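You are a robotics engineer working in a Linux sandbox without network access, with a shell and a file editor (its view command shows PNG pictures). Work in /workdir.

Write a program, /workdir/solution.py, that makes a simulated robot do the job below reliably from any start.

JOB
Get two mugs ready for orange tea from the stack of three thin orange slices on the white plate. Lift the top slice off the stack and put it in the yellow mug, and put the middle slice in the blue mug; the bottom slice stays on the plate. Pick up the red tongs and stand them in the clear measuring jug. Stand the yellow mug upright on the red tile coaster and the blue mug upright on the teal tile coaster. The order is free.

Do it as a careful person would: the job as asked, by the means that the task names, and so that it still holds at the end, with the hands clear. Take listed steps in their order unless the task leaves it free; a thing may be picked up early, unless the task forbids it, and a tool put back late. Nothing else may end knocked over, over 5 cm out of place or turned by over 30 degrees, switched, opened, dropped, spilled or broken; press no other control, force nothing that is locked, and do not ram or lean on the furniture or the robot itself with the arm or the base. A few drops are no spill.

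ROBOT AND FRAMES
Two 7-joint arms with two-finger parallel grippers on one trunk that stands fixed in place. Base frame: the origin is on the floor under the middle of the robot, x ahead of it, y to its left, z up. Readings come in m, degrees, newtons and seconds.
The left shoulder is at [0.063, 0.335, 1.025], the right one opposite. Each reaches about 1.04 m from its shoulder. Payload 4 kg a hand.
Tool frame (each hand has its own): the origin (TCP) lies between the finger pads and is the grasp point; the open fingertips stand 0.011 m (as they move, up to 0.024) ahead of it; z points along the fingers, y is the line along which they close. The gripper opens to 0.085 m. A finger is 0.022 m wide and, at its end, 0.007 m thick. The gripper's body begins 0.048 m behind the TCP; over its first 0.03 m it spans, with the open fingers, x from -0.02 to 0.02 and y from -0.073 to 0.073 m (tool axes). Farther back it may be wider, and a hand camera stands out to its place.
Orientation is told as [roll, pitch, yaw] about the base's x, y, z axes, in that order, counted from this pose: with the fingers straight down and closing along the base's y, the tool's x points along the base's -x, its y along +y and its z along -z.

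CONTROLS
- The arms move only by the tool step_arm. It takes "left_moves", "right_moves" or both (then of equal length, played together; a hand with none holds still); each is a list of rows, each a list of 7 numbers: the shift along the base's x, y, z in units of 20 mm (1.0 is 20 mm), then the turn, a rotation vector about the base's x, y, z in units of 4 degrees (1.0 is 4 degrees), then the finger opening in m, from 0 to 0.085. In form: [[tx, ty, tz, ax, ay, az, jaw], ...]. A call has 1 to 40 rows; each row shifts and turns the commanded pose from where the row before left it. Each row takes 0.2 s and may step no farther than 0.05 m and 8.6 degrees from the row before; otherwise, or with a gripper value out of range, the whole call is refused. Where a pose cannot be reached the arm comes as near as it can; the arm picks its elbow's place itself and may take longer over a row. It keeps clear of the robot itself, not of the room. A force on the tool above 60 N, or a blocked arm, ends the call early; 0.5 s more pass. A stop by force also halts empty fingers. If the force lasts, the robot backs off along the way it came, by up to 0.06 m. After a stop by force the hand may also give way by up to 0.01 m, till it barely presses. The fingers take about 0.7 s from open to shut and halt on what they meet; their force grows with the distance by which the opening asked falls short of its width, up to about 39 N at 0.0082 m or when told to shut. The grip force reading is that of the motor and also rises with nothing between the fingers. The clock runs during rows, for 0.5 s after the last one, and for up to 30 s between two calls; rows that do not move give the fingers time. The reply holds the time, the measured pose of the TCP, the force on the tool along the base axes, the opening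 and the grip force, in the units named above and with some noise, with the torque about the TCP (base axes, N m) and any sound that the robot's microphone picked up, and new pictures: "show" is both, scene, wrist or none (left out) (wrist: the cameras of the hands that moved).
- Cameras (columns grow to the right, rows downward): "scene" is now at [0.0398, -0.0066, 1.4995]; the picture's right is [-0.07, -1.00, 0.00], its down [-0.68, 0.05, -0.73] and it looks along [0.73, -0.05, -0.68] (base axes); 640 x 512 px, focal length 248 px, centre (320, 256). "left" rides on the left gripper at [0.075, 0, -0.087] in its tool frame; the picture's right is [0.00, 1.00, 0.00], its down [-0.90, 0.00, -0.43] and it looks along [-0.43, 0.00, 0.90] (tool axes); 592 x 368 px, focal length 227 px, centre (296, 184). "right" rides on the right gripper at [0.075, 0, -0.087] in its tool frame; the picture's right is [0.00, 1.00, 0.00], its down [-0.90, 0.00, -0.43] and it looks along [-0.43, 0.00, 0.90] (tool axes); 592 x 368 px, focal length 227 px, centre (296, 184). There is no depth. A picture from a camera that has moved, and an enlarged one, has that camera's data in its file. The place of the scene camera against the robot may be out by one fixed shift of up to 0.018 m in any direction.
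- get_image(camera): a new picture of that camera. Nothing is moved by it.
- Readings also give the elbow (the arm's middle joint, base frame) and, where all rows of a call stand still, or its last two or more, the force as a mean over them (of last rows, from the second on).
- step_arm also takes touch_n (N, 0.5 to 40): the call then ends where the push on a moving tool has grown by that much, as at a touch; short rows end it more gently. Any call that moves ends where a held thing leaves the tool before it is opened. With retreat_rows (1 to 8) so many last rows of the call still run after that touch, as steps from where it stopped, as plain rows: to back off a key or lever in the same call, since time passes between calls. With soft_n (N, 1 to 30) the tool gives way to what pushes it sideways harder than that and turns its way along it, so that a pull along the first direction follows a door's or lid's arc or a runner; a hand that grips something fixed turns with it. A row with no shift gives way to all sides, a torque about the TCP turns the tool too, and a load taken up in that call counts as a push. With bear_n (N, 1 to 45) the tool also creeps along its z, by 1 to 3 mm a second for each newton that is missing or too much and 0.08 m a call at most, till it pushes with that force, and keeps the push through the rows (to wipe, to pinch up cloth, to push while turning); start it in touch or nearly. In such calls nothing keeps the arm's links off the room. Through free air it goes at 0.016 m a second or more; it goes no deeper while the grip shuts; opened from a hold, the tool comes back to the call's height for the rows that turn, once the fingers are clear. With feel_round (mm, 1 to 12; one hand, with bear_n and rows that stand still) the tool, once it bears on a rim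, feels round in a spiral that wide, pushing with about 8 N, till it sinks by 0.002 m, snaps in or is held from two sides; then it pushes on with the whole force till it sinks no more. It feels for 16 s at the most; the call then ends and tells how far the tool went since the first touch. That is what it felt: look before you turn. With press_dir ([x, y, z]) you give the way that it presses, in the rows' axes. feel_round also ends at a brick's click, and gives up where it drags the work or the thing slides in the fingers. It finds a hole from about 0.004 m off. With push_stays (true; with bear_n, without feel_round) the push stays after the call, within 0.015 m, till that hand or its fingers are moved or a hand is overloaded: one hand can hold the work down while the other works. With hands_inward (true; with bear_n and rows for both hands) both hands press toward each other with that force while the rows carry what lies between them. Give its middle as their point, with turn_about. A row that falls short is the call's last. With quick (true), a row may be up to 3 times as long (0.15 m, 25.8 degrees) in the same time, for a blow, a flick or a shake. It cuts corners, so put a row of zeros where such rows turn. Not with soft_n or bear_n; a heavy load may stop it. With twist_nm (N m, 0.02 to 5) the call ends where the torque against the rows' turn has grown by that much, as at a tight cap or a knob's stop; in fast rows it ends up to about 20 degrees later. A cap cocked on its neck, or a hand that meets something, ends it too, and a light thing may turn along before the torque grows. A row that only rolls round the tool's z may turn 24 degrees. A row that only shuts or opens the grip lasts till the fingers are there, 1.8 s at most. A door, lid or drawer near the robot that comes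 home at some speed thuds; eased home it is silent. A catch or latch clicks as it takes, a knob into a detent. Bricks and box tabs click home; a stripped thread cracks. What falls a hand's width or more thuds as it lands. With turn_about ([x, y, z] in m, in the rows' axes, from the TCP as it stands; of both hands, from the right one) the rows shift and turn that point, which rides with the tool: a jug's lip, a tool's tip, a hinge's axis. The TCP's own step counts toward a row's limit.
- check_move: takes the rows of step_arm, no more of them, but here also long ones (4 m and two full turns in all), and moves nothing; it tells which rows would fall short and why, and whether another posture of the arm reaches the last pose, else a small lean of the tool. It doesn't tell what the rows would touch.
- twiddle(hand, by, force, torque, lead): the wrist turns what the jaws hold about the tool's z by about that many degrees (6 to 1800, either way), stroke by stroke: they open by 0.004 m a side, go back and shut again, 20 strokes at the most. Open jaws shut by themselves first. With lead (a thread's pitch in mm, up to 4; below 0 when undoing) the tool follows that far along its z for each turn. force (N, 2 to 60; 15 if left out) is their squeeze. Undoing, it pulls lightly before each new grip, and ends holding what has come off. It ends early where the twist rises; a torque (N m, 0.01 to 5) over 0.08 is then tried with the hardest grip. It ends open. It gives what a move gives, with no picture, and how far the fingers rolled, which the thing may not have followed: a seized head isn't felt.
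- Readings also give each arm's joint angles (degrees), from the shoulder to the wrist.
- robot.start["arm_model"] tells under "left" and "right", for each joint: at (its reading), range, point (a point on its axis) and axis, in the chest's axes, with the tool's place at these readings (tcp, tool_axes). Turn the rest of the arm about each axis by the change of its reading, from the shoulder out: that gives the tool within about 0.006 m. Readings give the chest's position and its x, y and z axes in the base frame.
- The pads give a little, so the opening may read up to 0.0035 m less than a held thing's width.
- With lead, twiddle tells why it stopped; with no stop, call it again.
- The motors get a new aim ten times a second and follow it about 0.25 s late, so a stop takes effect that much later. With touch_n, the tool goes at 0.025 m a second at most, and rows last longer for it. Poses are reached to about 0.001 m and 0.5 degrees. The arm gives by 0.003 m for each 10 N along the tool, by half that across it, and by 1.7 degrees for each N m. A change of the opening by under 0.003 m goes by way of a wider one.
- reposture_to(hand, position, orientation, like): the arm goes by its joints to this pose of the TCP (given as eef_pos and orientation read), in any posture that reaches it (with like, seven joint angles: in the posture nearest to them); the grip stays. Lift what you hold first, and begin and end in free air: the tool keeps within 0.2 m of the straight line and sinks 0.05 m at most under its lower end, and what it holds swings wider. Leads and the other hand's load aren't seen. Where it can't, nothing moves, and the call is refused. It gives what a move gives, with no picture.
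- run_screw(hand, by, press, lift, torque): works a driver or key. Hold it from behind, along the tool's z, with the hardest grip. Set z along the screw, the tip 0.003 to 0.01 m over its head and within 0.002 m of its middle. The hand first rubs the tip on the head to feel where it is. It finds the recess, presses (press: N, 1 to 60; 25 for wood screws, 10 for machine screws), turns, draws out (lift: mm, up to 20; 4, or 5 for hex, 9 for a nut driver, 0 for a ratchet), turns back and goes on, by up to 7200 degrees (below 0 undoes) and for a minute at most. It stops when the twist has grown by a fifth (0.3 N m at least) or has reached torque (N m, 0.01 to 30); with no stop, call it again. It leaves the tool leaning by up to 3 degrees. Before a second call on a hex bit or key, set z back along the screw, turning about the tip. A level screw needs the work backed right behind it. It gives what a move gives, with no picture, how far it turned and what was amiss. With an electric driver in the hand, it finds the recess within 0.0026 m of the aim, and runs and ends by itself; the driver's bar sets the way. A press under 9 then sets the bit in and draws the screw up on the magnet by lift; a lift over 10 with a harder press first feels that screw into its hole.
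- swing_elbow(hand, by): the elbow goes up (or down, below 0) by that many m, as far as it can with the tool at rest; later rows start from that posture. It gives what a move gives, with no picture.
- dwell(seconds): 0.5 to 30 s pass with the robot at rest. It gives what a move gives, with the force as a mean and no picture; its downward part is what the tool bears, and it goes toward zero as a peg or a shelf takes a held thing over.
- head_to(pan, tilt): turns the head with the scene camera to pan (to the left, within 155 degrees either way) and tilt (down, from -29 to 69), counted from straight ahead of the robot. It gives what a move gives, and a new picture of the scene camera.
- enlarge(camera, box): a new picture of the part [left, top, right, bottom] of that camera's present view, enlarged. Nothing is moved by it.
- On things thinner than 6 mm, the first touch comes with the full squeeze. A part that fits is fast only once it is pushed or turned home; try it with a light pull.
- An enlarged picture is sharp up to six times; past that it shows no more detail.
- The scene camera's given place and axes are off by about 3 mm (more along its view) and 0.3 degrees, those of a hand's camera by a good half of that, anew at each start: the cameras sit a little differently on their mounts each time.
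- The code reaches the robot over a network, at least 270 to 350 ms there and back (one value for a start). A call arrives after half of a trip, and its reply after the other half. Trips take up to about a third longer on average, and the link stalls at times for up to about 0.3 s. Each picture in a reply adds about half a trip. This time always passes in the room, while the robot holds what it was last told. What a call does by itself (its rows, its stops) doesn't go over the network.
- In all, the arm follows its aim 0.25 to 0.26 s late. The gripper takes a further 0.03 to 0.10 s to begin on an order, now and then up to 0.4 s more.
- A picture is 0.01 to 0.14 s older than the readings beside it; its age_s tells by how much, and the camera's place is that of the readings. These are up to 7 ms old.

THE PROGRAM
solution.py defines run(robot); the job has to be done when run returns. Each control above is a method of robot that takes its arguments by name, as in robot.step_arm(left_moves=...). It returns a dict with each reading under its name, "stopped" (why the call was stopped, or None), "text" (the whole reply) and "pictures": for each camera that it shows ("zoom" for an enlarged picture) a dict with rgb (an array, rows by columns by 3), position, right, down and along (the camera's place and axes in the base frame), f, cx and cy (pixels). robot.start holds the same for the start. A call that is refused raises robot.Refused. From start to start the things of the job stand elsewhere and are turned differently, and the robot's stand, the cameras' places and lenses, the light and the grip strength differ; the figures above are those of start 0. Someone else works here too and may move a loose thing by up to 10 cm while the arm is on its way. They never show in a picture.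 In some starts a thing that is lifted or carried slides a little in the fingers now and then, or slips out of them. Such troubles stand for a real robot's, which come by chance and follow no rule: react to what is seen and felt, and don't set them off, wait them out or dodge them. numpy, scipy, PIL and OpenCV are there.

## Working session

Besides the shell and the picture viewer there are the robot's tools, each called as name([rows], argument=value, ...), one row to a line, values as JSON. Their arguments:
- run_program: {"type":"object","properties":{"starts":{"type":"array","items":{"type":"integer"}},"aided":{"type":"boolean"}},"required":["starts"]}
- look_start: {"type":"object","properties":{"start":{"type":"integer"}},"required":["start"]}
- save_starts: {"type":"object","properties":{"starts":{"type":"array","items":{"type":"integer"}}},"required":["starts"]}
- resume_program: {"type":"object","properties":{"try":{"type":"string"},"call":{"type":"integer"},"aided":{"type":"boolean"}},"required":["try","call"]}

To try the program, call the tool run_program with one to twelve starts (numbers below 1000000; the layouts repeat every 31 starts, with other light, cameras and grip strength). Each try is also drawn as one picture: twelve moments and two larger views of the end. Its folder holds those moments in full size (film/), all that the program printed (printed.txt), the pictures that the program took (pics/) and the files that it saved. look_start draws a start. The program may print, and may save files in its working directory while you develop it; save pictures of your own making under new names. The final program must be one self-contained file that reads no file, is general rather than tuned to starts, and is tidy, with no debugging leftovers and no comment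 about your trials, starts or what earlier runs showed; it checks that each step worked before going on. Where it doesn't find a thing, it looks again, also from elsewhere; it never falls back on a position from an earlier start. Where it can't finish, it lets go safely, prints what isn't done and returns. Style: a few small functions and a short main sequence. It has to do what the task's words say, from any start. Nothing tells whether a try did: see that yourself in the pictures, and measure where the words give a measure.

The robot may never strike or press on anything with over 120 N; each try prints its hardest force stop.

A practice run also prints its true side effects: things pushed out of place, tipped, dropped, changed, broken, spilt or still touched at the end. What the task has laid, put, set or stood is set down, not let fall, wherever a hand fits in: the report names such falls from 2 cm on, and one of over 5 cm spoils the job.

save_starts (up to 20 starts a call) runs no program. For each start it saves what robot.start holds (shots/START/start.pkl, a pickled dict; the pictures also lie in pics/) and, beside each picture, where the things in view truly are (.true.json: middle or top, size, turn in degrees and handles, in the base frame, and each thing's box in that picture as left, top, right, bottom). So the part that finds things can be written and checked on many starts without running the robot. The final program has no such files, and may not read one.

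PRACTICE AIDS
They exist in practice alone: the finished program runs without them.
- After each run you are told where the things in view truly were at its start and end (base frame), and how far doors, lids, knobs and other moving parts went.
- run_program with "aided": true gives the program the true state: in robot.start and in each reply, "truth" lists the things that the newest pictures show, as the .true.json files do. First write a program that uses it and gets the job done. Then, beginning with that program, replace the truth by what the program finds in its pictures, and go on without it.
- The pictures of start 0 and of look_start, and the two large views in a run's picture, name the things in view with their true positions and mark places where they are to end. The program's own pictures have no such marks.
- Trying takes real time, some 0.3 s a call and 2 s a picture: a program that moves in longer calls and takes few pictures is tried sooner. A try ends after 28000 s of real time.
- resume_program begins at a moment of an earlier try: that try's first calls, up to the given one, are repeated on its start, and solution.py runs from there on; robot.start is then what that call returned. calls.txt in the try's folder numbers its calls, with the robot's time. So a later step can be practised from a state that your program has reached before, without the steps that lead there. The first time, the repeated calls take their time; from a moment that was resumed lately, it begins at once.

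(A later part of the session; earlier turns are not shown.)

```bash
cd /workdir && cat src/p3_job.py | head -330
```

```text
# ---------------------------------------------------------------- what is known of the counter

MUGS, COASTERS = ("yellow mug", "blue mug"), ("red coaster", "teal coaster")
NAMES = ("tray", *MUGS, *COASTERS, "stack", "stray slice", "plate", "jug", "tongs")
# The match that confirms a thing where it is expected, and the one that tells anew where it is.
ENOUGH = {"tray": (0.3, 0.4), "mug": (0.3, 0.45), "coaster": (0.01, 0.55), "stack": (0.2, 0.45), "slice": (0.1, 0.15),
          "plate": (0.25, 0.42), "jug": (0.18, 0.28), "tongs": (0.5, 0.72), "stood": (0.5, 0.5)}
# Where the left hand looks from (x, y, z, tilt), and the right one opposite; the second round is for doubtful cases.
ROUNDS = (((0.46, 0.34, 1.25, 8), (0.57, 0.19, 1.26, 19), (0.71, 0.26, 1.26, 38)),
          ((0.48, 0.15, 1.25, 10), (0.62, 0.46, 1.25, 27)))


class Cell:
    """The two arms, the things as they were last seen, and the mugs that have their slice."""

    def __init__(self, robot):
        self.robot, self.arms = robot, [Arm(robot, side) for side in ("left", "right")]
        self.things, self.filled = {}, set()

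    def known(self, *names):
        return {name: self.things[name] for name in names if name in self.things}

    def places(self, *names):
        return [thing.at for thing in self.known(*names).values()]

    def boxes(self, *without, **added):
        things = {name: thing for name, thing in self.things.items() if name not in without}
        return boxes_of({**things, **added, "counter": Thing(np.append(WORK_MIDDLE, COUNTER))})

    def stack_top(self):
        return PLATE_FLOOR + SLICE_THICK * (3 - len(self.filled))

    def find(self, name, views, near=None, within=0.14):
        """The best match for the thing of this name: near a place, or anywhere."""
        colour, _, kind = name.rpartition(" ")
        if kind == "mug":
            mug = find_mug(views, colour, near, within)
            on_tile = any(apart(mug.at, tile) < 0.05 for tile in self.places(*COASTERS))
            return find_mug(views, colour, mug.at, 0.025, TILE_HEIGHT) if on_tile else mug
        views, tray = [view.beside_mugs(self.places(*MUGS)) for view in views], boxes_of(self.known("tray"))
        if kind == "coaster":
            return find_coaster(views, colour, near, within)
        if kind == "stack":
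            return find_slices(views, self.stack_top(), tray, near, within)
        if kind == "slice":
            stack = [(pose(np.append(at[:2], COUNTER), np.eye(3)), STACK_BODY) for at in self.places("stack")]
            return find_slices([view.without(*stack) for view in views], 0.02, tray, near, within)
        if kind == "jug":
            return find_jug(views, boxes_of(self.known("tray", "plate", *MUGS, *COASTERS)), near, within)
        return find_tray(views) if kind == "tray" else {"plate": find_plate, "tongs": find_tongs}[kind](views, near, within)

    def follow(self, name, views):
        """The best match round a thing's last place. A good one right there wins; for a coaster, a glimpse does."""
        near, (confirming, telling) = self.things[name].at, ENOUGH[name.split()[-1]]
        close = self.find(name, views, near, 0.012)
        stays = close.match > (confirming if name in COASTERS else telling) and apart(close.at, near) < 0.012
        return close if stays else self.find(name, views, near)

    def notice(self, name, found):
        """Takes in a sighting. Tells whether it shows the thing."""
        confirming, telling = ENOUGH[name.split()[-1]]
        if found.match > telling:
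            self.things[name] = found
        return name in self.things and found.match > confirming and apart(found.at, self.things[name].at) < 0.02

    def tour(self, stations):
        """Takes the hands, as mirror images, to these stations and then to rest. Gives their views."""
        for arm in self.arms:
            arm.unwind(arm.front, FRONT_JOINTS)
        stops, views = [FRONT, *(pose(station[:3], aimed(0, station[3])) for station in stations), REST], []
        for start, goal in zip(stops, stops[1:]):
            poses = np.concatenate([track([start, goal], 0.04), goal[None]])
            reading = self.robot.step_arm(left_moves=rows_through(poses, OPEN).tolist(),
                                          right_moves=rows_through(MIRROR @ poses @ MIRROR, OPEN).tolist(),
                                          show="none" if goal is REST else "wrist")
            if reading["stopped"]:
                raise Trouble(f"the arms were stopped: {reading['stopped']}")
            if goal is not REST:
                views += [arm.view(reading) for arm in self.arms]
        for arm in self.arms:
            arm.aim = arm.rest
        return views

    def survey(self, thorough=False):
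        """Finds all things afresh from above, and from further places if asked or if one is missing."""
        views, missing = self.tour(ROUNDS[0]), NAMES
        if not thorough:
            missing = self.recognise(views)
        if set(missing) - {"stray slice"}:
            missing = self.recognise(views + self.tour(ROUNDS[1]))
        for name in missing:
            self.things.pop(name, None)

    def recognise(self, views):
        """Looks for each thing where it was, then anywhere. Tells which are missing."""
        missing = [name for name in NAMES if not (name in self.things and self.notice(name, self.follow(name, views))
                                                  or self.notice(name, self.find(name, views)))]
        self.things.pop("tongs stood", None)
        if "jug" not in missing and ("tongs" in missing or self.things["tongs"].match < 0.85):
            if self.notice("tongs stood", find_stood_tongs(views, self.things["jug"])):
                self.things.pop("tongs", None)
                return set(missing) - {"tongs"}
        return missing

    def head_view(self, place):
        """An enlarged picture of the head camera round this place."""
        whole = View(self.robot.start["pictures"]["scene"], cast=0.0)
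        middle, size = whole.pixels(place + 0.07 * UP), whole.free.shape[::-1]
        box = np.rint(np.clip([middle - (100, 80), middle + (100, 80)], 0, size)).astype(int)
        return View(self.robot.enlarge(camera="scene", box=box.ravel().tolist())["pictures"]["zoom"], cast=0.0)

    def glance(self, view, wanted, skip=None):
        """Corrects the places of the wanted thing and of those that this view looks down on. Tells whether it shows the first."""
        seen = {}
        for name, known in self.known(*NAMES[1:]).items():
            steep = apart(view.eye, known.at) < 1.7 * (view.eye[2] - COUNTER)
            if name == wanted or name != skip and steep and view.sample(np.ones_like(view.free), known.at[None])[0]:
                found = self.follow(name, [view])
                seen[name] = self.notice(name, found if name == "tongs" else replace(found, turn=known.turn))
        return seen[wanted]


# ---------------------------------------------------------------- the errands

@dataclass
class Grasps:
    """Ways to take a thing: the hand's pose, the thing's frame, the opening beforehand and a cost, for each."""
    poses: np.ndarray
    frames: np.ndarray
    jaws: np.ndarray
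    costs: np.ndarray


def fingertip_depth(rotation, jaw):
    """How far the lowest corner of the fingers lies under the TCP."""
    return abs(rotation[..., 2, 0]) * 0.011 + abs(rotation[..., 2, 1]) * (jaw / 2 + 0.007) - rotation[..., 2, 2] * finger_reach(jaw)


class Errand:
    """Bringing one thing, the load, to another, the goal. A subclass tells how it is taken and how it is put."""

    def __init__(self, cell, load, goal, words):
        self.cell, self.load, self.goal, self.words = cell, load, goal, words
        self.tries, self.tried = 0, []

    def ready(self):
        return self.load in self.cell.things and self.goal in self.cell.things

    def standoff(self, poses):
        return backed(poses, 0.06)

    def retreat(self, poses):
        return self.standoff(poses)

    def opened(self, poses, jaw):
        return poses

    def put_costs(self, arm, start, held):
        """The hand's poses at the goal for each way of holding the load, and their costs when coming from start."""
        targets, costs = self.targets()
        boxes = self.boxes_at_goal()
        places = targets @ np.linalg.inv(held)[..., None, :, :]
        costs = costs + cost_of(margins(carried(raised(targets, self.entry), self.body), self.body[:, 3], boxes))
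        for poses, share in ((places, 1), (raised(places, self.entry), 0.5), (aloft(self.retreat(places)), 0.5)):
            costs = costs + share * arm.cost(poses, hand_body(self.parting), boxes)
        start = start[..., None, :, :]
        wrist_midway = arm.limits(blend(start, places, 0.5))[0][..., -5:]
        return places, costs + cost_of(wrist_midway) + angle_between(start, places) / 200

    def plan(self, arm, keep=None):
        """The cost, pose, opening and hold of this arm's best grasp. It keeps to the turn of a given pose if it can."""
        grasps, boxes = self.grasps(), self.boxes_at_load()
        hands = np.array([hand_body(jaw) for jaw in grasps.jaws])[:, None]
        standoffs = self.standoff(grasps.poses)
        poses = [self.opened(grasps.poses, grasps.jaws), raised(grasps.poses, self.lift), standoffs, aloft(standoffs)]
        costs = grasps.costs + arm.cost(np.stack(poses, 1), hands, boxes) @ (1, 0.5, 0.3, 0.3)
        costs += sum(ramp(-angle_between(tried, grasps.poses), -30, -10) for tried in self.tried)
        if keep is not None:
            costs += ramp(angle_between(keep, grasps.poses), 0, 10)
        few = np.argsort(costs)[:50]
        held = np.linalg.inv(grasps.poses[few]) @ grasps.frames[few]
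        costs = costs[few] + self.put_costs(arm, grasps.poses[few], held)[1].min(1)
        best = np.argmin(costs)
        return costs[best], grasps.poses[few[best]], grasps.jaws[few[best]], held[best]

    def adopt(self, plan):
        cost, self.grasp, self.arm.jaw, self.held = plan
        if cost >= BARRED / 2:
            raise Trouble(f"there is no way to take the {self.load} to the {self.goal}")

    def grasp_stands(self):
        """Takes a look and plans anew. Tells whether the grasp stays about as it was."""
        before, self.view = self.grasp, self.arm.look()
        self.seen = self.cell.glance(self.view, self.load)
        self.adopt(self.plan(self.arm, keep=before))
        return apart(spot(self.grasp), spot(before)) < 0.012 and angle_between(before, self.grasp) < 5

    def approach(self):
        """Brings the better arm high over the load and lets it down before it, with a look from both places."""
        self.arm, plan = min(((arm, self.plan(arm)) for arm in self.cell.arms), key=lambda choice: choice[1][0])
        self.adopt(plan)
        self.arm.unwind(self.arm.rest, REST_JOINTS)
        for _ in range(4):
            self.arm.travel(aloft(self.standoff(self.grasp)), self.cell.boxes())
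            self.arm.raise_elbow()
            if self.grasp_stands():
                if self.arm.feel(self.standoff(self.grasp), 4, 0.005):
                    raise Trouble(f"something is in the way to the {self.load}")
                if self.grasp_stands() and self.seen:
                    return
                self.arm.move(aloft(self.arm.aim))
        raise Trouble(f"the {self.load} is not where it was")

    def best_place(self):
        places, costs = self.put_costs(self.arm, self.arm.aim, self.held)
        if costs.min() >= BARRED / 2:
            raise Trouble(f"there is no way to the {self.goal}")
        return places[np.argmin(costs)]

    def deliver(self):
        """Carries the load over the goal, with a look at it on the way. Tells the hand's pose for putting it."""
        arm = self.arm
        for _ in range(4):
            place, before = self.best_place(), self.cell.things[self.goal]
            way = track([arm.aim, *arm.route(raised(place, self.entry), self.cell.boxes(self.load))], 0.022)
            far = np.flatnonzero(apart(spot(way), spot(place)) > self.sight)
            if len(far):
                arm.move(*way[:far[-1] + 1], step=0.023)
            self.cell.glance(arm.look(), self.goal, skip=self.load)
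            if apart(self.cell.things[self.goal].at, before.at) < 0.02:
                place = self.best_place()
                arm.travel(raised(place, self.entry), self.cell.boxes(self.load))
                return place
        raise Trouble(f"the {self.goal} does not stay in one place")

    def carry_out(self):
        """Makes one try. Tells whether all of its steps went well."""
        self.tries += 1
        try:
            self.approach()
            self.take()
            self.arm.load = np.c_[carried(self.held, self.body), self.body[:, 3]]
            self.arm.move(raised(self.arm.aim, self.lift), step=0.008)
            if not self.arm.holds():
                raise Trouble(f"the {self.load} is not in the hand")
            self.put(self.deliver())
            return True
        except Trouble as trouble:
            print(f"Trouble: {trouble}.")
            self.tried.append(self.grasp)
            with suppress(Trouble):
                self.give_up()
            return False
        finally:
            self.arm.jaw, self.arm.load = OPEN, self.arm.load[:0]
            with suppress(Trouble):
                self.arm.move(aloft(self.arm.aim))
            with suppress(Trouble):
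                self.arm.travel(self.arm.rest, self.cell.boxes())

    def let_go(self):
        self.arm.grip(self.parting)
        self.arm.load = self.arm.load[:0]
        self.arm.move(self.retreat(self.arm.aim), step=0.01)

    def give_up(self):
        """Takes what is still in the hand back to where it came from, and frees the hand."""
        arm = self.arm
        if arm.holds():
            with suppress(Trouble):
                arm.travel(raised(self.grasp, self.lift), self.cell.boxes(self.load))
            arm.feel(raised(arm.aim, spot(self.grasp)[2] - spot(arm.aim)[2] - 0.01), 3)
        if len(arm.load) or spot(arm.aim)[2] < COUNTER + MUG_HEIGHT:
            self.let_go()


class SliceErrand(Errand):
    """The slice on top of the stack, or one that has strayed from it, into a mug."""
    body, parting, sight, lift, entry = SLICE_BODY, 0.08, 0.09, 0.025, 0.02
    PINCH_DEPTH, lifted = 0.0062, False

    def done(self):
        return self.goal in self.cell.filled

    def ready(self):
        self.load = "stray slice" if "stray slice" in self.cell.things else "stack"
        return super().ready() and self.cell.filled >= set(MUGS[:MUGS.index(self.goal)])

    def standoff(self, poses):
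        """Higher up, with the camera where the fingers were."""
        return shifted(poses, 0.075 * UP - (poses[..., :3, :3] @ CAMERA) * (1, 1, 0))

    def pinch(self, face, rotation, jaw=2 * SLICE_RADIUS, depth=PINCH_DEPTH):
        """The hand's pose with its fingertips this far under a slice's face."""
        corner = rotation[..., 2] * finger_reach(jaw) - rotation[..., 0] * 0.008 * (rotation[..., 2, 0, None] > 0.05)
        return pose(face - corner * (1, 1, 0) + (fingertip_depth(rotation, jaw) - depth)[..., None] * UP, rotation)

    def grasps(self):
        """A stray slice may lean on the stack or on the plate's rim: the fingers close across that slope."""
        azimuth, tilt = cases(range(-180, 180, 15), (0, 10, 20, 30))
        face, costs = self.cell.things[self.load].at, tilt / 40
        for support, reach, weight in (("stack", 0.075, 6), ("plate", PLATE_RADIUS + 0.04, 1.5)):
            for place in self.cell.places(support):
                if self.load != "stack" and apart(face, place) < reach:
                    costs = costs + weight * np.sin(np.radians(azimuth - bearing(face - place))) ** 2
        return Grasps(self.pinch(face, aimed(azimuth, tilt)), pose(face, turned(UP, azimuth)), np.full(len(tilt), self.parting), costs)

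    def boxes_at_load(self):
        return self.cell.boxes("stack", "stray slice", "plate")

    def boxes_at_goal(self):
        return self.cell.boxes(self.load)

    def targets(self):
        azimuth, lean = cases(range(-180, 180, 15), (0, 8, 16, 24))
        height = MUG_HEIGHT + SLICE_THICK + 0.005 + SLICE_RADIUS * np.sin(np.radians(lean))
        return pose(self.cell.things[self.goal].at + height[:, None] * UP, turned(UP, azimuth) @ turned(-LEFT, lean)), lean / 60

    def feel_top(self, foot, rotation):
        """The height of the slice's face over the counter, felt with shut fingers."""
        arm, above = self.arm, self.pinch(foot, rotation, 0.0, -0.045)
        arm.jaw = 0.0
        arm.move(raised(above, 0.05), above)
        arm.feel(self.pinch(foot, rotation, 0.0, 0.002), 2.5, step=0.002)
        top = spot(arm.measured())[2] - fingertip_depth(rotation, 0.0) - COUNTER + 0.0005
        arm.move(raised(arm.aim, 0.008))
        return top

    def take(self):
        arm, rotation, face = self.arm, self.grasp[:3, :3], self.cell.things[self.load].at
```

```bash
cd /workdir && cat src/p3_job.py | tail -n +331; cat src/dev.py
```

```text
        if self.load == "stack":
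            points = disc(face, 0.05)
            face = np.average(points, 0, self.view.sample(self.view.tint("orange"), points))
        foot = np.append(face[:2], COUNTER)
        top = self.feel_top(foot, rotation)
        if top < SLICE_THICK / 2 or self.load == "stack" and abs(top - self.cell.stack_top()) > SLICE_THICK / 2:
            raise Trouble(f"the {self.load} is not as high as it should be")
        stacked = any(apart(foot, stack) < 0.027 for stack in self.cell.places("stack"))
        depth = self.PINCH_DEPTH if stacked else top
        self.grasp = self.pinch(foot + top * UP, rotation, depth=depth)
        arm.grip(self.parting)
        arm.feel(raised(self.grasp, 0.003), 2.5, step=0.002) or arm.feel(self.grasp, 2.5, step=0.002)
        if spot(arm.measured())[2] > spot(self.grasp)[2] + depth - 0.003:
            raise Trouble("a finger came down on the slice")
        for jaw in (0.066, 0.0555, 0.052):  # a firm squeeze would crush the slice
            if not arm.holds():
                arm.grip(jaw)
        self.lifted = True

    def put(self, place):
        arm = self.arm
        arm.move(place, step=0.008)
        if rim_match(arm.look(), self.cell.things[self.goal]) < 0.15:
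            arm.move(raised(place, self.entry))
            raise Trouble(f"the {self.goal} is not under the slice")
        self.let_go()
        if not self.look_inside():
            raise Trouble(f"the slice is not in the {self.goal}")

    def look_inside(self):
        """Tells, from above the mug, whether the slice lies in it, and notes it if so."""
        if ruddiness(self.arm.look(), self.cell.things[self.goal]) > (0.42 if self.goal == "yellow mug" else 0.25):
            self.cell.filled.add(self.goal)
            self.cell.things.pop("stray slice", None)
        return self.done()

    def give_up(self):
        """A slice that was lost on the way may have fallen into its mug."""
        lost = self.lifted and not self.arm.holds()
        super().give_up()
        if lost:
            self.arm.travel(self.retreat(self.best_place()), self.cell.boxes())
            self.look_inside()


class MugErrand(Errand):
    """A mug, held by its wall, onto a coaster."""
    body, parting, sight, lift, entry = MUG_BODY, OPEN, 0.14, 0.04, 0.032

    def done(self):
        places = self.cell.places(self.load, self.goal)
        return len(places) == 2 and apart(*places) < 0.015

    def grasps(self):
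        azimuth, tilt = cases(range(-180, 180, 12), (25, 35, 45, 54, 62))
        mug, lean = self.cell.things[self.load], np.radians(tilt)
        under_rim = (0.039 - MUG_RADIUS * np.sin(lean)) / np.cos(lean)
        poses = pose(mug.at + (MUG_HEIGHT - under_rim)[:, None] * UP, aimed(azimuth, tilt))
        frames = np.broadcast_to(pose(mug.at, turned(UP, mug.turn)), poses.shape)
        return Grasps(poses, frames, np.full(len(tilt), OPEN), abs(tilt - 40) / 60)

    def boxes_at_load(self):
        return self.cell.boxes(self.load, handle=self.cell.things[self.load])

    def boxes_at_goal(self):
        return self.cell.boxes(self.load, self.goal)

    def targets(self):
        return pose(self.cell.things[self.goal].at + TILE_HEIGHT * UP, turned(UP, np.arange(0, 360, 12.0))), 0

    def take(self):
        arm = self.arm
        arm.move(self.standoff(self.grasp))
        touched = arm.feel(backed(self.grasp, 0.04), 4, 0.005) or arm.feel(self.grasp, 4, 0.005)
        if touched and np.linalg.norm(spot(arm.aim) - spot(self.grasp)) > 0.008:
            raise Trouble(f"a finger met the {self.load}")
        if abs(arm.grip(0.0) - 2 * MUG_RADIUS) > 0.005:
            raise Trouble(f"the {self.load} is not between the fingers")

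    def put(self, place):
        if not self.arm.feel(raised(place, -0.015), 4):
            raise Trouble(f"the {self.load} finds nothing to rest on")
        frame = self.arm.aim @ self.held
        self.cell.things[self.load] = Thing(spot(frame), bearing(frame[:3, 0]))
        self.let_go()


class TongsErrand(Errand):
    """The tongs, pinched shut near one end, on their other end into the jug."""
    body, parting, sight, lift, entry = TONGS_BODY, OPEN, 0.12, 0.04, 0.178

    def done(self):
        return "tongs stood" in self.cell.things

    def standoff(self, poses):
        return raised(backed(poses, 0.07), 0.02)

    def retreat(self, poses):
        return backed(poses, 0.13)

    def opened(self, poses, jaw):
        """Grasp poses raised by as much as the open fingers reach lower than the shut ones."""
        return raised(poses, (fingertip_depth(poses[..., :3, :3], jaw) - fingertip_depth(poses[..., :3, :3], 0.014)).clip(0))

    def grasps(self):
        tongs = self.cell.things[self.load]
        along, pitch, side, flip = cases((-0.065, -0.04, 0.025, 0.055), range(-5, 56, 10), (-1, -0.5, 0, 0.5, 1), (0, 180))
        tips_down, gap = along < 0, 2 * tongs_half_gap(along)
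        azimuth, roll = tongs.turn + 180 * ~tips_down, side * np.degrees(np.arcsin(0.013 / (gap + 0.01)))
        rotation = turned(heading(azimuth), roll) @ aimed(azimuth, pitch) @ turned(UP, flip)
        height = fingertip_depth(rotation, 0.014) + 0.004
        pinched, lower_end = (tongs.at + TONGS_AXIS * UP + s[:, None] * heading(tongs.turn)
                              for s in (along, np.where(tips_down, TONGS_TIP, TONGS_HINGE)))
        poses = pose(pinched + rotation[..., 2] * ((height - TONGS_AXIS) / rotation[..., 2, 2])[:, None], rotation)
        frames = pose(lower_end, turned(heading(azimuth), roll) @ turned(UP, azimuth))
        return Grasps(poses, frames, gap + 0.033, (roll / 12) ** 2 + (along / 0.07) ** 2 + abs(pitch - 25) / 60 + 1.0 * ~tips_down)

    def boxes_at_load(self):
        return self.cell.boxes(self.load, spine=self.cell.things[self.load])

    def boxes_at_goal(self):
        return self.cell.boxes(self.load)

    def targets(self):
        azimuth, lean = cases(range(0, 360, 15), (-17, 17))
        jug = self.cell.things[self.goal]
        feet = jug.at + JUG_FLOOR * UP - 0.01 * np.sign(lean)[:, None] * heading(azimuth)
        toward_spout = ramp(-np.sign(lean) * (heading(azimuth) @ heading(jug.turn)), 0.6, 0.9)
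        return pose(feet, turned(UP, azimuth) @ turned(LEFT, 90 + lean)), toward_spout

    def take(self):
        arm, start = self.arm, self.opened(self.grasp, self.arm.jaw)
        arm.move(raised(start, 0.035))
        if arm.feel(start, 4, 0.005) and spot(arm.aim)[2] > spot(start)[2] + 0.008:
            raise Trouble("a finger came down on the tongs")
        jaws = np.linspace(arm.jaw, 0.014, 6)[1:]
        arm.send(shifted(self.opened(np.stack([self.grasp] * 5), jaws), spot(arm.aim) - spot(start)), jaws)
        if not 0.007 < arm.grip(0.0) < 0.022:
            raise Trouble("the tongs are not between the fingers")

    def put(self, place):
        """The hand hides the jug from its own camera here, so the head has the last look at it."""
        arm, jug = self.arm, self.cell.things[self.goal]
        sighted = self.cell.find(self.goal, [self.cell.head_view(jug.at)], jug.at)
        if sighted.match > ENOUGH["jug"][1] and apart(sighted.at, jug.at) > 0.04:
            raise Trouble("the jug is not under the tongs")
        touched = arm.feel(raised(place, -0.02), 3, 0.005)
        if not touched or spot(arm.aim)[2] > spot(place)[2] + 0.018:
            arm.move(raised(place, self.entry))
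            raise Trouble("the tongs do not come down on the jug's floor")
        arm.send(np.stack([arm.aim] * 8), np.linspace(0.018, 0.06, 8))
        self.cell.things["tongs stood"] = jug
        del self.cell.things[self.load]
        self.let_go()


def next_errand(errands):
    """The first errand that can be done; one that keeps failing is put off, and in the end left."""
    left = [errand for errand in errands if not errand.done() and errand.ready() and errand.tries < 8]
    return min(left, key=lambda errand: errand.tries // 3, default=None)


def run(robot):
    cell = Cell(robot)
    slices = [SliceErrand(cell, "stack", mug, f"a slice in the {mug}") for mug in MUGS]
    mugs = [MugErrand(cell, mug, coaster, f"the {mug} on the {coaster}") for mug, coaster in zip(MUGS, COASTERS)]
    tongs = TongsErrand(cell, "tongs", "jug", "the tongs in the jug")
    try:
        cell.survey()
        mugs.sort(key=lambda errand: -sum(place[0] for place in cell.places(errand.goal)))
        while errand := next_errand([*slices, *mugs, tongs]):
            cell.survey(thorough=not errand.carry_out())
    except (Trouble, robot.Refused) as trouble:
        print(f"Giving up: {trouble}.")
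    print("Not done:", ", ".join(errand.words for errand in (*slices, *mugs, tongs) if not errand.done()) or "nothing")


# ================================================================ development wrapper (not part of the final program)
import time as _time, traceback as _tb, json as _json
CLOCK_CAP = 900
def _log(*a):
    open("log.txt", "a").write(" ".join(str(x) for x in a) + "\n")
def _r(v, k=1000): return "[" + " ".join("%.0f" % (k * x) if k == 1 else "%.1f" % (k * x) for x in np.ravel(v)) + "]"
class _Cap(Exception): pass
class _Proxy:
    def __init__(s, robot):
        s.r = robot; s.start = robot.start; s.Refused = robot.Refused; s.aided = "truth" in robot.start; s.known = []; s.n = 0; s.clock = 0; s.truth(robot.start)
    def truth(s, o, side=None):
        for t in o.get("truth", []):
            if not any(n in t["name"] for n in ("mug", "slice", "coaster", "jug", "tongs", "plate")) or "rattan" in t["name"] or "drawer" in t["name"]: continue
            same = [k for k in s.known if k["name"] == t["name"]]
            d = [np.linalg.norm(np.subtract(k["centre"], t["centre"])) + abs(k.get("tilt", 0) - t.get("tilt", 0)) / 1000 for k in same]
            if not d or min(d) > 0.0019:
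                extra = ""
                if side:
                    M = pose(o[side + "_eef_pos"], Rotation.from_euler("xyz", o[side + "_orientation"], degrees=True).as_matrix() @ np.diag([-1., 1, -1]))
                    c = (np.linalg.inv(M) @ np.append(t["centre"], 1))[:3]
                    extra = "tool " + _r(c) if np.linalg.norm(c) < .2 else "dist %.2f" % np.linalg.norm(c)
                _log("      T", t["name"], t["centre"], "yaw", t.get("yaw"), "tilt", t.get("tilt"), t.get("foot_top_z"), extra)
                cap = {"orange slice": 3, "mug": 2, "tile coaster": 2}.get(t["name"], 1)
                now = [u["centre"] for u in o["truth"] if u["name"] == t["name"]]
                if len(same) >= cap:
                    gone = [k for k in same if not any(np.linalg.norm(np.subtract(k["centre"], c)) < .0019 for c in now)] or same
                    s.known.remove(min(gone, key=lambda k: np.linalg.norm(np.subtract(k["centre"], t["centre"]))))
                s.known.append(t)
    def step_arm(s, **kw):
        if s.clock > CLOCK_CAP: raise _Cap()
        side = "left" if "left_moves" in kw else "right"; rows = np.array(kw[side + "_moves"]); s.n += 1
        arm = [a for a in _ARMS if a.side == side][0]
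        o = s.r.step_arm(**kw); s.clock = o["clock"]
        notes = [l for l in o["text"].split("\n") if "out of reach" in l or "sound" in l or "heard" in l]
        if "left_moves" in kw and "right_moves" in kw:
            _log(s.n, "t%.0f" % o["clock"], "both", len(rows), o["left_eef_pos"], o["right_eef_pos"], "J", _r(o["left_joint angles"], 1), _r(o["right_joint angles"], 1), (o["stopped"] or "")[:110], *notes)
        else:
            _log(s.n, "t%.0f" % o["clock"], side[0], len(rows), "touch" if "touch_n" in kw else "look" if "show" in kw else "", np.round(o[side + "_eef_pos"], 3), "err", _r(o[side + "_eef_pos"] - spot(arm.aim)), "jaw %.3f w %.4f g %.0f" % (rows[-1, -1], o[side + "_width"], o[side + "_gripper_force"]), "F", _r(o[side + "_force"], 1), "J", _r(o[side + "_joint angles"], 1), (o["stopped"] or "")[:110], *notes)
        s.truth(o, side); return o
    def __getattr__(s, name):
        def call(**kw):
            s.n += 1
            try: o = getattr(s.r, name)(**kw)
            except s.Refused as e:
                _log(s.n, name, kw.get("hand"), "REFUSED stopped", str(e)[:160]); raise
            h = kw.get("hand")
            _log(s.n, "t%.0f" % o.get("clock", 0), name, h, *(("J", _r(o[h + "_joint angles"], 1), o[h + "_eef_pos"]) if h else ()), o.get("stopped") or ""); s.truth(o); return o
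        return call
_ARMS = []
def _wrap(cls, name, after=None, before=None):
    f = getattr(cls, name)
    def g(self, *a, **k):
        if before: before(self, *a, **k)
        t = _time.process_time(); o = f(self, *a, **k)
        if after: after(self, o, _time.process_time() - t, *a, **k)
        return o
    setattr(cls, name, g)
def _desc(p):
    z = p[:3, 2]; return "%s az%.0f t%.0f xaz%.0f" % (np.round(spot(p), 3), bearing(z), np.degrees(np.arccos(np.clip(-z[2], -1, 1))), bearing(p[:3, 0]))
_wrap(Arm, "__init__", lambda s, o, t, *a: _ARMS.append(s))
_wrap(Cell, "find", lambda s, o, t, name, views, near=None, within=0: _log("    F", name, np.round(o.at, 4), "%.0f m%.2f" % (o.turn, o.match), "" if near is None else "d" + _r(o.at - near), "%.1fs" % t) if o.match > .1 or len(views) > 2 else None)
_wrap(Errand, "plan", lambda s, o, t, arm, keep=None: _log("  PLAN", arm.side, "%.2f" % o[0], _desc(o[1]), "%.1fs" % t))
_wrap(Errand, "best_place", lambda s, o, t: _log("  PLACE", _desc(o), "%.1fs" % t))
_wrap(Errand, "carry_out", lambda s, o, t: _log("END", o), lambda s: _log("ERRAND", s.words))
_wrap(Cell, "survey", None, lambda s, *a, **k: _log("SURVEY", k))
_wrap(Trouble, "__init__", None, lambda s, *a: _log("TROUBLE", *a))
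_wrap(SliceErrand, "feel_top", lambda s, o, t, *a: _log("  TOP %.4f" % o, np.round(a[0][:2], 4)))
def _logged(name, text):
    f = globals()[name]
    def g(*a, **k):
        o = f(*a, **k); _log("  V", name, text(o)); return o
    globals()[name] = g
_logged("find_stood_tongs", lambda o: "%.2f" % o.match)
_logged("rim_match", lambda o: "%.2f" % o)
_logged("ruddiness", lambda o: "%.2f" % o)
_run = run
def run(robot):
    open("log.txt", "w")
    try: _run(_Proxy(robot))
    except BaseException as e:
        if not isinstance(e, Exception): raise
        _log(_tb.format_exc()); print(_tb.format_exc()[-600:])
```

View /workdir/runs/019_start46/crush.png

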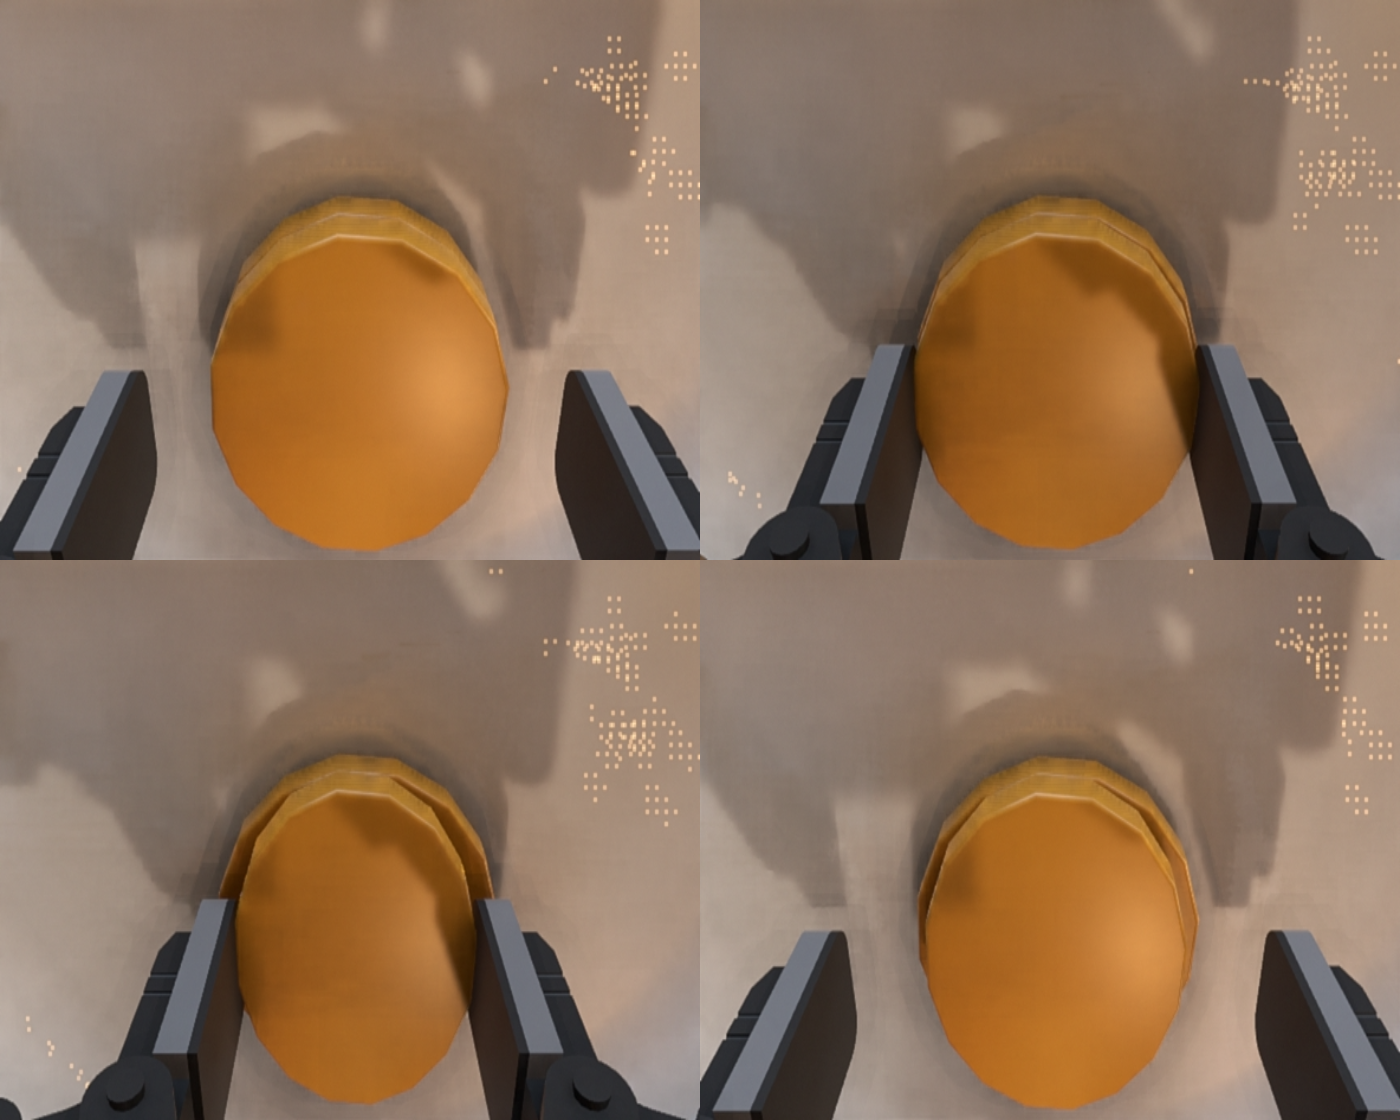

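```bash
cd /workdir && python3 lg.py 018_start12 45 140 | cut -c1-220 | head -150
```

```text
45 t145 r 25 touch [ 0.514 -0.36 0.92 ] err [-0.4 0.7 23.1] jaw 0.000 w 0.0002 g 20 F [-1 0 0] TOUCH r15
46 t146 r 2 [ 0.513 -0.359 0.927] err [-0.1 0.2 -0.7] jaw 0.000 w 0.0002 g 21 F [0 -0 -0]
 TOP 0.0208 [ 0.514 -0.3596]
47 t148 r 2 [ 0.513 -0.359 0.927] err [-0.2 0.2 -0.9] jaw 0.080 w 0.0807 g 0 F [-0 -0 0]
48 t150 r 9 touch [ 0.515 -0.359 0.912] err [0.6 0.7 -0.2] jaw 0.080 w 0.0807 g 0 F [-1 1 -0]
49 t152 r 3 touch [ 0.513 -0.359 0.909] err [-0.0 0.8 -0.3] jaw 0.080 w 0.0807 g 0 F [-0 0 -1]
50 t153 r 2 [ 0.514 -0.359 0.909] err [0.1 0.8 -0.2] jaw 0.066 w 0.0669 g 0 F [-0 -0 1]
51 t155 r 2 [ 0.514 -0.359 0.909] err [0.1 0.8 0.1] jaw 0.056 w 0.0567 g 3 F [-1 -0 1]
52 t156 r 5 [ 0.514 -0.36 0.934] err [0.2 0.3 -0.1] jaw 0.056 w 0.0567 g 2 F [-1 -0 1]
 T orange slice [0.514, -0.36, 0.917] yaw 90.0 tilt 0 [0.913, 0.921] tool [0.1 0.4 16.8]
 PLACE [ 0.559 -0.087 0.991] az0 t0 xaz45 0.0s
53 t159 r 15 [ 0.584 -0.244 0.968] err [-83.5 -138.9 -43.2] jaw 0.056 w 0.0558 g 0 F [-0 0 0] J [-4 36 -24 74 14 73 26] stopped in row 8 (right hand): the held thing left the tool
 T orange slice [0.579, -0.253, 0.893] yaw 91.0 tilt 19 [0.877, 0.909] tool [-10.3 3.2 74.5]
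TROUBLE the right arm fell short or was stopped: stopped in row 8 (right hand): the held thing left the tool
54 t161 r 2 [ 0.583 -0.245 0.968] err [-0.8 -1.4 0.2] jaw 0.080 w 0.0810 g 0 F [1 0 -0]
55 t164 r 12 [ 0.53 -0.298 1.044] err [-0.7 -1.5 1.2] jaw 0.080 w 0.0810 g 0 F [0 -1 0]
 PLACE [ 0.559 -0.087 0.991] az0 t0 xaz45 0.0s
56 t166 r 5 [ 0.506 -0.144 1.065] err [0.1 -3.6 -0.6] jaw 0.080 w 0.0810 g 0 F [0 0 0]
57 t167 r 1 look [ 0.506 -0.144 1.065] err [0.1 -3.9 -0.4] jaw 0.080 w 0.0810 g 0 F [0 -1 -1]
 V ruddiness 0.09
58 t169 r 1 [ 0.506 -0.144 1.065] err [0.1 -3.9 -0.5] jaw 0.085 w 0.0852 g 0 F [0 -0 0]
59 t174 r 22 [ 0.5 -0.851 1.221] err [0.5 -1.4 1.3] jaw 0.085 w 0.0852 g 0 F [-0 -0 -1]
END False
 F stray slice [ 0.5785 -0.252 0.895 ] 0 m0.53 0.2s
ERRAND a slice in the blue mug
 PLAN left 2.45 [ 0.578 -0.25 0.911] az-75 t30 xaz-75 0.5s
 PLAN right 0.75 [ 0.578 -0.252 0.908] az0 t0 xaz75 0.5s
71 t220 reposture_to right [0.4998, -0.8502, 1.2199]
72 t225 r 21 [ 0.559 -0.324 1.061] err [0.2 0.9 1.0] jaw 0.080 w 0.0804 g 0 F [1 0 -1]
73 t227 swing_elbow right [0.5592, -0.3234, 1.0612]
74 t228 r 1 look [ 0.559 -0.324 1.061] err [0.1 0.9 1.1] jaw 0.080 w 0.0804 g 0 F [1 1 -0]
 F stack [ 0.5145 -0.357 0.896 ] 0 m0.85 d[0.5 1.0 0.0] 0.0s
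 F stray slice [ 0.5785 -0.251 0.895 ] 0 m0.90 d[0.0 1.0 0.0] 0.0s
 F plate [ 0.532 -0.327 0.875] 0 m0.60 d[0.0 3.0 0.0] 0.0s
 PLAN right 0.76 [ 0.578 -0.251 0.908] az0 t0 xaz75 0.4s
75 t233 r 17 touch [ 0.56 -0.324 0.982] err [0.6 0.2 0.1] jaw 0.080 w 0.0804 g 0 F [0 -0 -0]
76 t234 r 1 look [ 0.56 -0.324 0.982] err [0.6 0.2 0.3] jaw 0.080 w 0.0804 g 0 F [-0 -0 0]
 F stack [ 0.515 -0.3565 0.896 ] 0 m0.89 d[0.5 0.5 0.0] 0.0s
 F stray slice [ 0.578 -0.2515 0.895 ] 0 m0.92 d[-0.5 -0.5 0.0] 0.0s
 F plate [ 0.532 -0.327 0.875] 0 m0.50 d[0.0 0.0 0.0] 0.0s
 PLAN right 0.76 [ 0.578 -0.251 0.908] az0 t0 xaz75 0.4s
77 t238 r 11 [ 0.577 -0.251 0.944] err [-1.4 0.4 -0.7] jaw 0.000 w 0.0000 g 21 F [-0 0 -0]
78 t241 r 25 touch [ 0.58 -0.252 0.924] err [0.2 0.4 26.3] jaw 0.000 w 0.0000 g 22 F [-1 0 2] TOUCH r13
 T orange slice [0.578, -0.255, 0.895] yaw 90.0 tilt 6 [0.887, 0.903] tool [-3.9 -0.6 29.3]
79 t242 r 2 [ 0.58 -0.251 0.933] err [0.0 0.4 0.4] jaw 0.000 w 0.0000 g 21 F [-0 0 0]
 T orange slice [0.578, -0.256, 0.892] yaw 91.0 tilt 17 [0.877, 0.908] tool [-5.2 -0.3 40.7]
 TOP 0.0255 [ 0.578 -0.2515]
80 t244 r 2 [ 0.58 -0.251 0.933] err [-0.1 0.1 0.4] jaw 0.080 w 0.0800 g 0 F [-1 -0 1]
81 t249 r 19 touch [ 0.578 -0.251 0.905] err [0.1 0.3 8.7] jaw 0.080 w 0.0800 g 0 F [-1 -0 2] TOUCH r16
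82 t250 r 2 [ 0.58 -0.252 0.909] err [2.2 -1.0 3.8] jaw 0.066 w 0.0669 g 3 F [2 1 6]
 T orange slice [0.576, -0.256, 0.892] yaw 92.0 tilt 17 [0.877, 0.908] tool [-4.7 -3.5 17.1]
 T fruit plate [0.53, -0.331, 0.884] yaw 91.0 tilt 0 [0.875, 0.893] tool [-88.9 -29.1 24.7]
83 t252 r 5 [ 0.578 -0.252 0.93 ] err [-0.5 -0.6 0.2] jaw 0.066 w 0.0657 g 0 F [0 -0 -0]
TROUBLE the stray slice is not in the hand
84 t253 r 2 [ 0.578 -0.252 0.93 ] err [-0.6 -0.7 0.0] jaw 0.080 w 0.0801 g 0 F [-1 0 -1]
85 t257 r 12 [ 0.558 -0.324 1.004] err [-1.2 -0.8 -1.0] jaw 0.080 w 0.0801 g 0 F [-0 0 -0]
 PLACE [ 0.558 -0.087 0.991] az0 t0 xaz60 0.0s
86 t259 r 6 [ 0.518 -0.154 1.064] err [-2.8 -1.5 -2.1] jaw 0.080 w 0.0801 g 0 F [0 0 -0]
87 t260 r 1 look [ 0.518 -0.154 1.064] err [-2.7 -1.4 -1.9] jaw 0.080 w 0.0801 g 0 F [1 -1 0]
 V ruddiness 0.10
88 t261 r 1 [ 0.518 -0.154 1.064] err [-2.7 -1.4 -1.9] jaw 0.085 w 0.0848 g 0 F [1 0 0]
89 t267 r 22 [ 0.498 -0.849 1.218] err [-2.1 0.7 -2.0] jaw 0.085 w 0.0848 g 0 F [0 -0 0]
END False
 F stray slice [ 0.576 -0.2545 0.895 ] 0 m0.55 d[-2.0 -3.0 0.0] 0.1s
ERRAND a slice in the blue mug
 PLAN left 2.37 [ 0.575 -0.252 0.911] az-75 t30 xaz-75 0.4s
 PLAN right 1.22 [ 0.576 -0.254 0.908] az0 t0 xaz15 0.4s
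101 t312 reposture_to right [0.4997, -0.8504, 1.2195]
102 t316 r 17 [ 0.501 -0.273 1.06 ] err [-2.3 0.8 -0.4] jaw 0.080 w 0.0802 g 0 F [0 0 1]
103 t318 swing_elbow right [0.5015, -0.2738, 1.0597]
104 t319 r 1 look [ 0.501 -0.274 1.06 ] err [-2.1 0.1 -0.2] jaw 0.080 w 0.0802 g 0 F [-0 -1 -0]
 F blue mug [ 0.5605 -0.0835 0.875 ] -160 m0.33 d[1.5 3.0 0.0] 0.1s
 F blue mug [ 0.5605 -0.0835 0.875 ] -160 m0.33 d[1.5 3.0 0.0] 0.1s
 F stack [ 0.514 -0.359 0.896] 0 m0.86 d[1.0 0.0 0.0] 0.0s
 F stray slice [ 0.576 -0.2545 0.895 ] 0 m0.90 d[0.0 0.0 0.0] 0.0s
 F plate [ 0.529 -0.33 0.875] 0 m0.59 d[0.0 0.0 0.0] 0.0s
 PLAN right 1.22 [ 0.576 -0.254 0.908] az0 t0 xaz15 0.4s
105 t324 r 17 touch [ 0.504 -0.274 0.983] err [-1.3 0.4 0.2] jaw 0.080 w 0.0802 g 0 F [1 -0 0]
106 t325 r 1 look [ 0.504 -0.274 0.983] err [-1.3 0.4 0.4] jaw 0.080 w 0.0802 g 0 F [-1 1 0]
 F stack [ 0.514 -0.3585 0.896 ] 0 m0.75 d[0.0 0.5 0.0] 0.0s
 F stray slice [ 0.576 -0.2545 0.895 ] 0 m0.93 d[0.0 0.0 0.0] 0.0s
 F plate [ 0.532 -0.327 0.875] 0 m0.50 d[3.0 3.0 0.0] 0.0s
 PLAN right 1.24 [ 0.576 -0.254 0.908] az0 t0 xaz15 0.4s
107 t328 r 10 [ 0.575 -0.255 0.945] err [-0.8 -0.4 0.8] jaw 0.000 w 0.0000 g 21 F [0 1 -0]
108 t332 r 25 touch [ 0.575 -0.255 0.924] err [-1.8 -0.6 27.0] jaw 0.000 w 0.0000 g 21 F [-0 1 0] TOUCH r12
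109 t333 r 2 [ 0.575 -0.253 0.931] err [-0.2 1.3 -0.4] jaw 0.000 w 0.0000 g 21 F [-0 0 -0]
 TOP 0.0247 [ 0.576 -0.2545]
110 t335 r 2 [ 0.575 -0.253 0.931] err [-0.3 1.3 -0.7] jaw 0.080 w 0.0805 g 0 F [0 -0 -0]
111 t339 r 18 touch [ 0.577 -0.256 0.897] err [0.4 -0.6 -0.3] jaw 0.080 w 0.0805 g 0 F [-0 -0 -0]
112 t341 r 3 touch [ 0.576 -0.254 0.894] err [0.1 0.1 -0.2] jaw 0.080 w 0.0805 g 0 F [-0 0 1]
113 t342 r 2 [ 0.576 -0.256 0.897] err [0.9 -1.7 2.2] jaw 0.066 w 0.0675 g 2 F [0 -3 4]
114 t344 r 5 [ 0.576 -0.254 0.92 ] err [0.8 -0.6 0.8] jaw 0.066 w 0.0664 g 0 F [-1 -0 0]
TROUBLE the stray slice is not in the hand
115 t345 r 2 [ 0.576 -0.254 0.92 ] err [0.7 -0.6 0.6] jaw 0.080 w 0.0804 g 0 F [0 1 0]
116 t349 r 12 [ 0.505 -0.274 0.994] err [1.4 -0.2 0.0] jaw 0.080 w 0.0804 g 0 F [0 -0 1]
 PLACE [ 0.559 -0.086 0.991] az0 t0 xaz15 0.0s
117 t351 r 7 [ 0.488 -0.107 1.065] err [1.2 -1.4 -0.4] jaw 0.080 w 0.0804 g 0 F [-1 0 0]
118 t352 r 1 look [ 0.488 -0.108 1.066] err [1.2 -1.8 -0.2] jaw 0.080 w 0.0804 g 0 F [-1 -0 -1]
 V ruddiness 0.10
119 t354 r 1 [ 0.488 -0.108 1.066] err [1.2 -1.8 -0.3] jaw 0.085 w 0.0853 g 0 F [-0 1 0]
120 t359 r 22 [ 0.5 -0.852 1.221] err [0.4 -2.1 0.6] jaw 0.085 w 0.0853 g 0 F [0 -0 -1]
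END False
 F stray slice [ 0.576 -0.2545 0.895 ] 0 m0.55 d[0.0 0.0 0.0] 0.1s
ERRAND the yellow mug on the red coaster
 PLAN left 1.57 [0.474 0.159 0.945] az60 t35 xaz60 0.2s
 PLAN right 1.08 [0.474 0.159 0.949] az96 t45 xaz96 0.2s
132 t404 reposture_to right [0.4997, -0.8502, 1.2202]
133 t412 r 34 [0.477 0.119 1.06 ] err [-1.0 2.7 -0.1] jaw 0.085 w 0.0853 g 0 F [0 0 -0]
134 t414 swing_elbow right [0.4766, 0.1189, 1.0601]
135 t415 r 1 look [0.477 0.119 1.06 ] err [-1.2 2.6 -0.3] jaw 0.085 w 0.0853 g 0 F [-0 -0 -0]
 F yellow mug [0.476 0.1625 0.875 ] -88 m0.71 d[2.5 4.0 0.0] 0.1s
 F jug [0.472 0.358 0.875] -15 m0.21 d[-3.0 -0.5 0.0] 0.1s
 F jug [0.472 0.358 0.875] -15 m0.21 d[-3.0 -0.5 0.0] 0.1s
 F tongs [0.7222 0.261 0.875 ] -54 m0.95 d[1.5 0.4 0.0] 0.2s
 PLAN right 1.07 [0.476 0.163 0.949] az96 t45 xaz96 0.2s
136 t420 r 15 touch [0.481 0.119 0.991] err [-0.6 1.0 -0.9] jaw 0.085 w 0.0853 g 0 F [-0 -0 0]
137 t421 r 1 look [0.481 0.119 0.991] err [-0.5 1.1 -0.7] jaw 0.085 w 0.0853 g 0 F [-1 -0 1]
 F yellow mug [0.477 0.1615 0.875 ] -88 m0.64 d[1.0 -1.0 0.0] 0.1s
 F tongs [0.7209 0.2605 0.875 ] -55 m0.72 d[-1.3 -0.6 0.0] 0.2s
 F tongs [0.718 0.2637 0.875 ] -56 m0.72 d[-4.2 2.7 0.0] 0.3s
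 PLAN right 1.07 [0.477 0.162 0.949] az96 t45 xaz96 0.1s
138 t424 r 2 [0.481 0.12 0.99 ] err [-0.4 0.4 -1.0] jaw 0.085 w 0.0853 g 0 F [-0 1 0]
139 t425 r 5 touch [0.479 0.133 0.977] err [-1.6 0.1 -0.7] jaw 0.085 w 0.0853 g 0 F [-1 -0 -0]
140 t428 r 10 touch [0.479 0.162 0.949] err [0.4 0.6 -0.5] jaw 0.085 w 0.0853 g 0 F [0 -0 0]
```

```bash
cd /workdir && ls runs | tr '\n' ' '; echo; for d in runs/00[89]_* runs/010_* runs/018_*; do echo -n "$(basename $d): "; grep -E "jaw 0\.0(5[0-9]|66) " $d/log.txt | awk '{for(i=1;i<=NF;i++){if($i=="jaw"){j=$(i+1);w=$(i+3);g=$(i+5)}}; if($4==2 && j!="0.066" && j!=pj) printf "%s:%s/%s/%s%s  ", $1,j,w,g,($0~/left the tool/?"LEFT":""); pj=j}' ; grep -m1 -E "jaw 0.000 w 0.000[0-9] g" $d/log.txt | awk '{for(i=1;i<=NF;i++){if($i=="g")printf " shut g %s", $(i+1)}}'; echo; done
```

```text
002_start1 003_start1 004_start2 004_start4 004_start8 004_start9 005_start0 005_start10 005_start11 005_start12 005_start13 005_start14 005_start15 005_start17 005_start3 005_start5 005_start6 005_start7 006_start0 006_start2 006_start4 006_start9 007_start0 007_start2 007_start4 007_start9 008_start0 008_start10 008_start11 008_start14 008_start2 008_start3 008_start4 008_start5 008_start6 008_start7 008_start8 008_start9 009_start0 009_start1 009_start11 009_start12 009_start13 009_start14 009_start15 009_start16 009_start17 009_start18 009_start19 009_start4 010_start12 010_start14 010_start33 010_start34 010_start36 010_start37 010_start39 010_start41 010_start44 010_start46 010_start7 010_start9 011_start46 012_start46 013_start46 014_start46 015_start46 016_start46 018_start12 018_start33 018_start35 018_start37 018_start38 018_start40 018_start41 018_start42 018_start46 018_start47 018_start48 018_start9 019_start46 
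008_start0: 16:0.052/0.0556/10   shut g 28
008_start10: 16:0.052/0.0556/8   shut g 18
008_start11: 16:0.052/0.0553/11   shut g 31
008_start14: 16:0.052/0.0564/8   shut g 19
008_start2: 16:0.052/0.0560/7   shut g 20
008_start3: 16:0.052/0.0556/9   shut g 26
008_start4: 16:0.052/0.0545/13   shut g 27
008_start5: 16:0.052/0.0552/12   shut g 30
008_start6: 16:0.052/0.0559/7   shut g 16
008_start7: 16:0.052/0.0554/9   shut g 20
008_start8: 16:0.052/0.0552/12   shut g 26
008_start9: 16:0.052/0.0552/9   shut g 24
009_start0: 19:0.052/0.0557/10   shut g 28
009_start1: 19:0.052/0.0557/10   shut g 25
009_start11: 19:0.052/0.0550/12   shut g 31
009_start12: 19:0.052/0.0556/11   shut g 21
009_start13: 19:0.052/0.0553/13   shut g 32
009_start14: 19:0.052/0.0558/8   shut g 19
009_start15: 19:0.052/0.0546/13   shut g 26
009_start16: 19:0.052/0.0556/9   shut g 18
009_start17: 19:0.052/0.0554/10   shut g 36
009_start18: 19:0.052/0.0543/9   shut g 21
009_start19: 19:0.052/0.0549/12   shut g 24
009_start4: 19:0.052/0.0552/13   shut g 27
010_start12: 19:0.052/0.0557/9   shut g 20
010_start14: 19:0.052/0.0560/7   shut g 19
010_start33: 
010_start34: 19:0.052/0.0551/10   shut g 35
010_start36: 19:0.052/0.0557/10   shut g 15
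010_start37: 19:0.052/0.0553/9   shut g 18
010_start39: 19:0.052/0.0556/10   shut g 24
010_start41: 19:0.052/0.0551/12   shut g 30
010_start44: 19:0.052/0.0554/11   shut g 24
010_start46: 19:0.052/0.0545/13   shut g 32
010_start7: 19:0.052/0.0559/10   shut g 20
010_start9: 19:0.052/0.0553/8   shut g 24
018_start12: 20:0.056/0.0572/4  51:0.056/0.0567/3   shut g 22
018_start33: 20:0.056/0.0571/4  51:0.056/0.0566/6   shut g 27
018_start35: 20:0.056/0.0568/4  51:0.056/0.0571/3   shut g 31
018_start37: 20:0.056/0.0570/3  51:0.056/0.0565/2LEFT   shut g 18
018_start38: 20:0.056/0.0571/4  51:0.056/0.0572/4   shut g 27
018_start40: 20:0.056/0.0571/3  53:0.056/0.0573/5  84:0.056/0.0573/3   shut g 19
018_start41: 20:0.056/0.0572/4  51:0.056/0.0567/4   shut g 30
018_start42: 20:0.056/0.0574/4  51:0.056/0.0566/4   shut g 31
018_start46: 20:0.056/0.0585/0LEFT  21:0.052/0.0535/0LEFT  53:0.056/0.0557/0  54:0.052/0.0524/4  85:0.056/0.0563/4   shut g 32
018_start47: 20:0.056/0.0568/3  53:0.056/0.0577/4  84:0.056/0.0572/4  119:0.056/0.0578/4   shut g 19
018_start48: 20:0.056/0.0574/4  51:0.056/0.0571/3   shut g 30
018_start9: 20:0.056/0.0568/3  53:0.056/0.0577/4  84:0.056/0.0573/4   shut g 24
```

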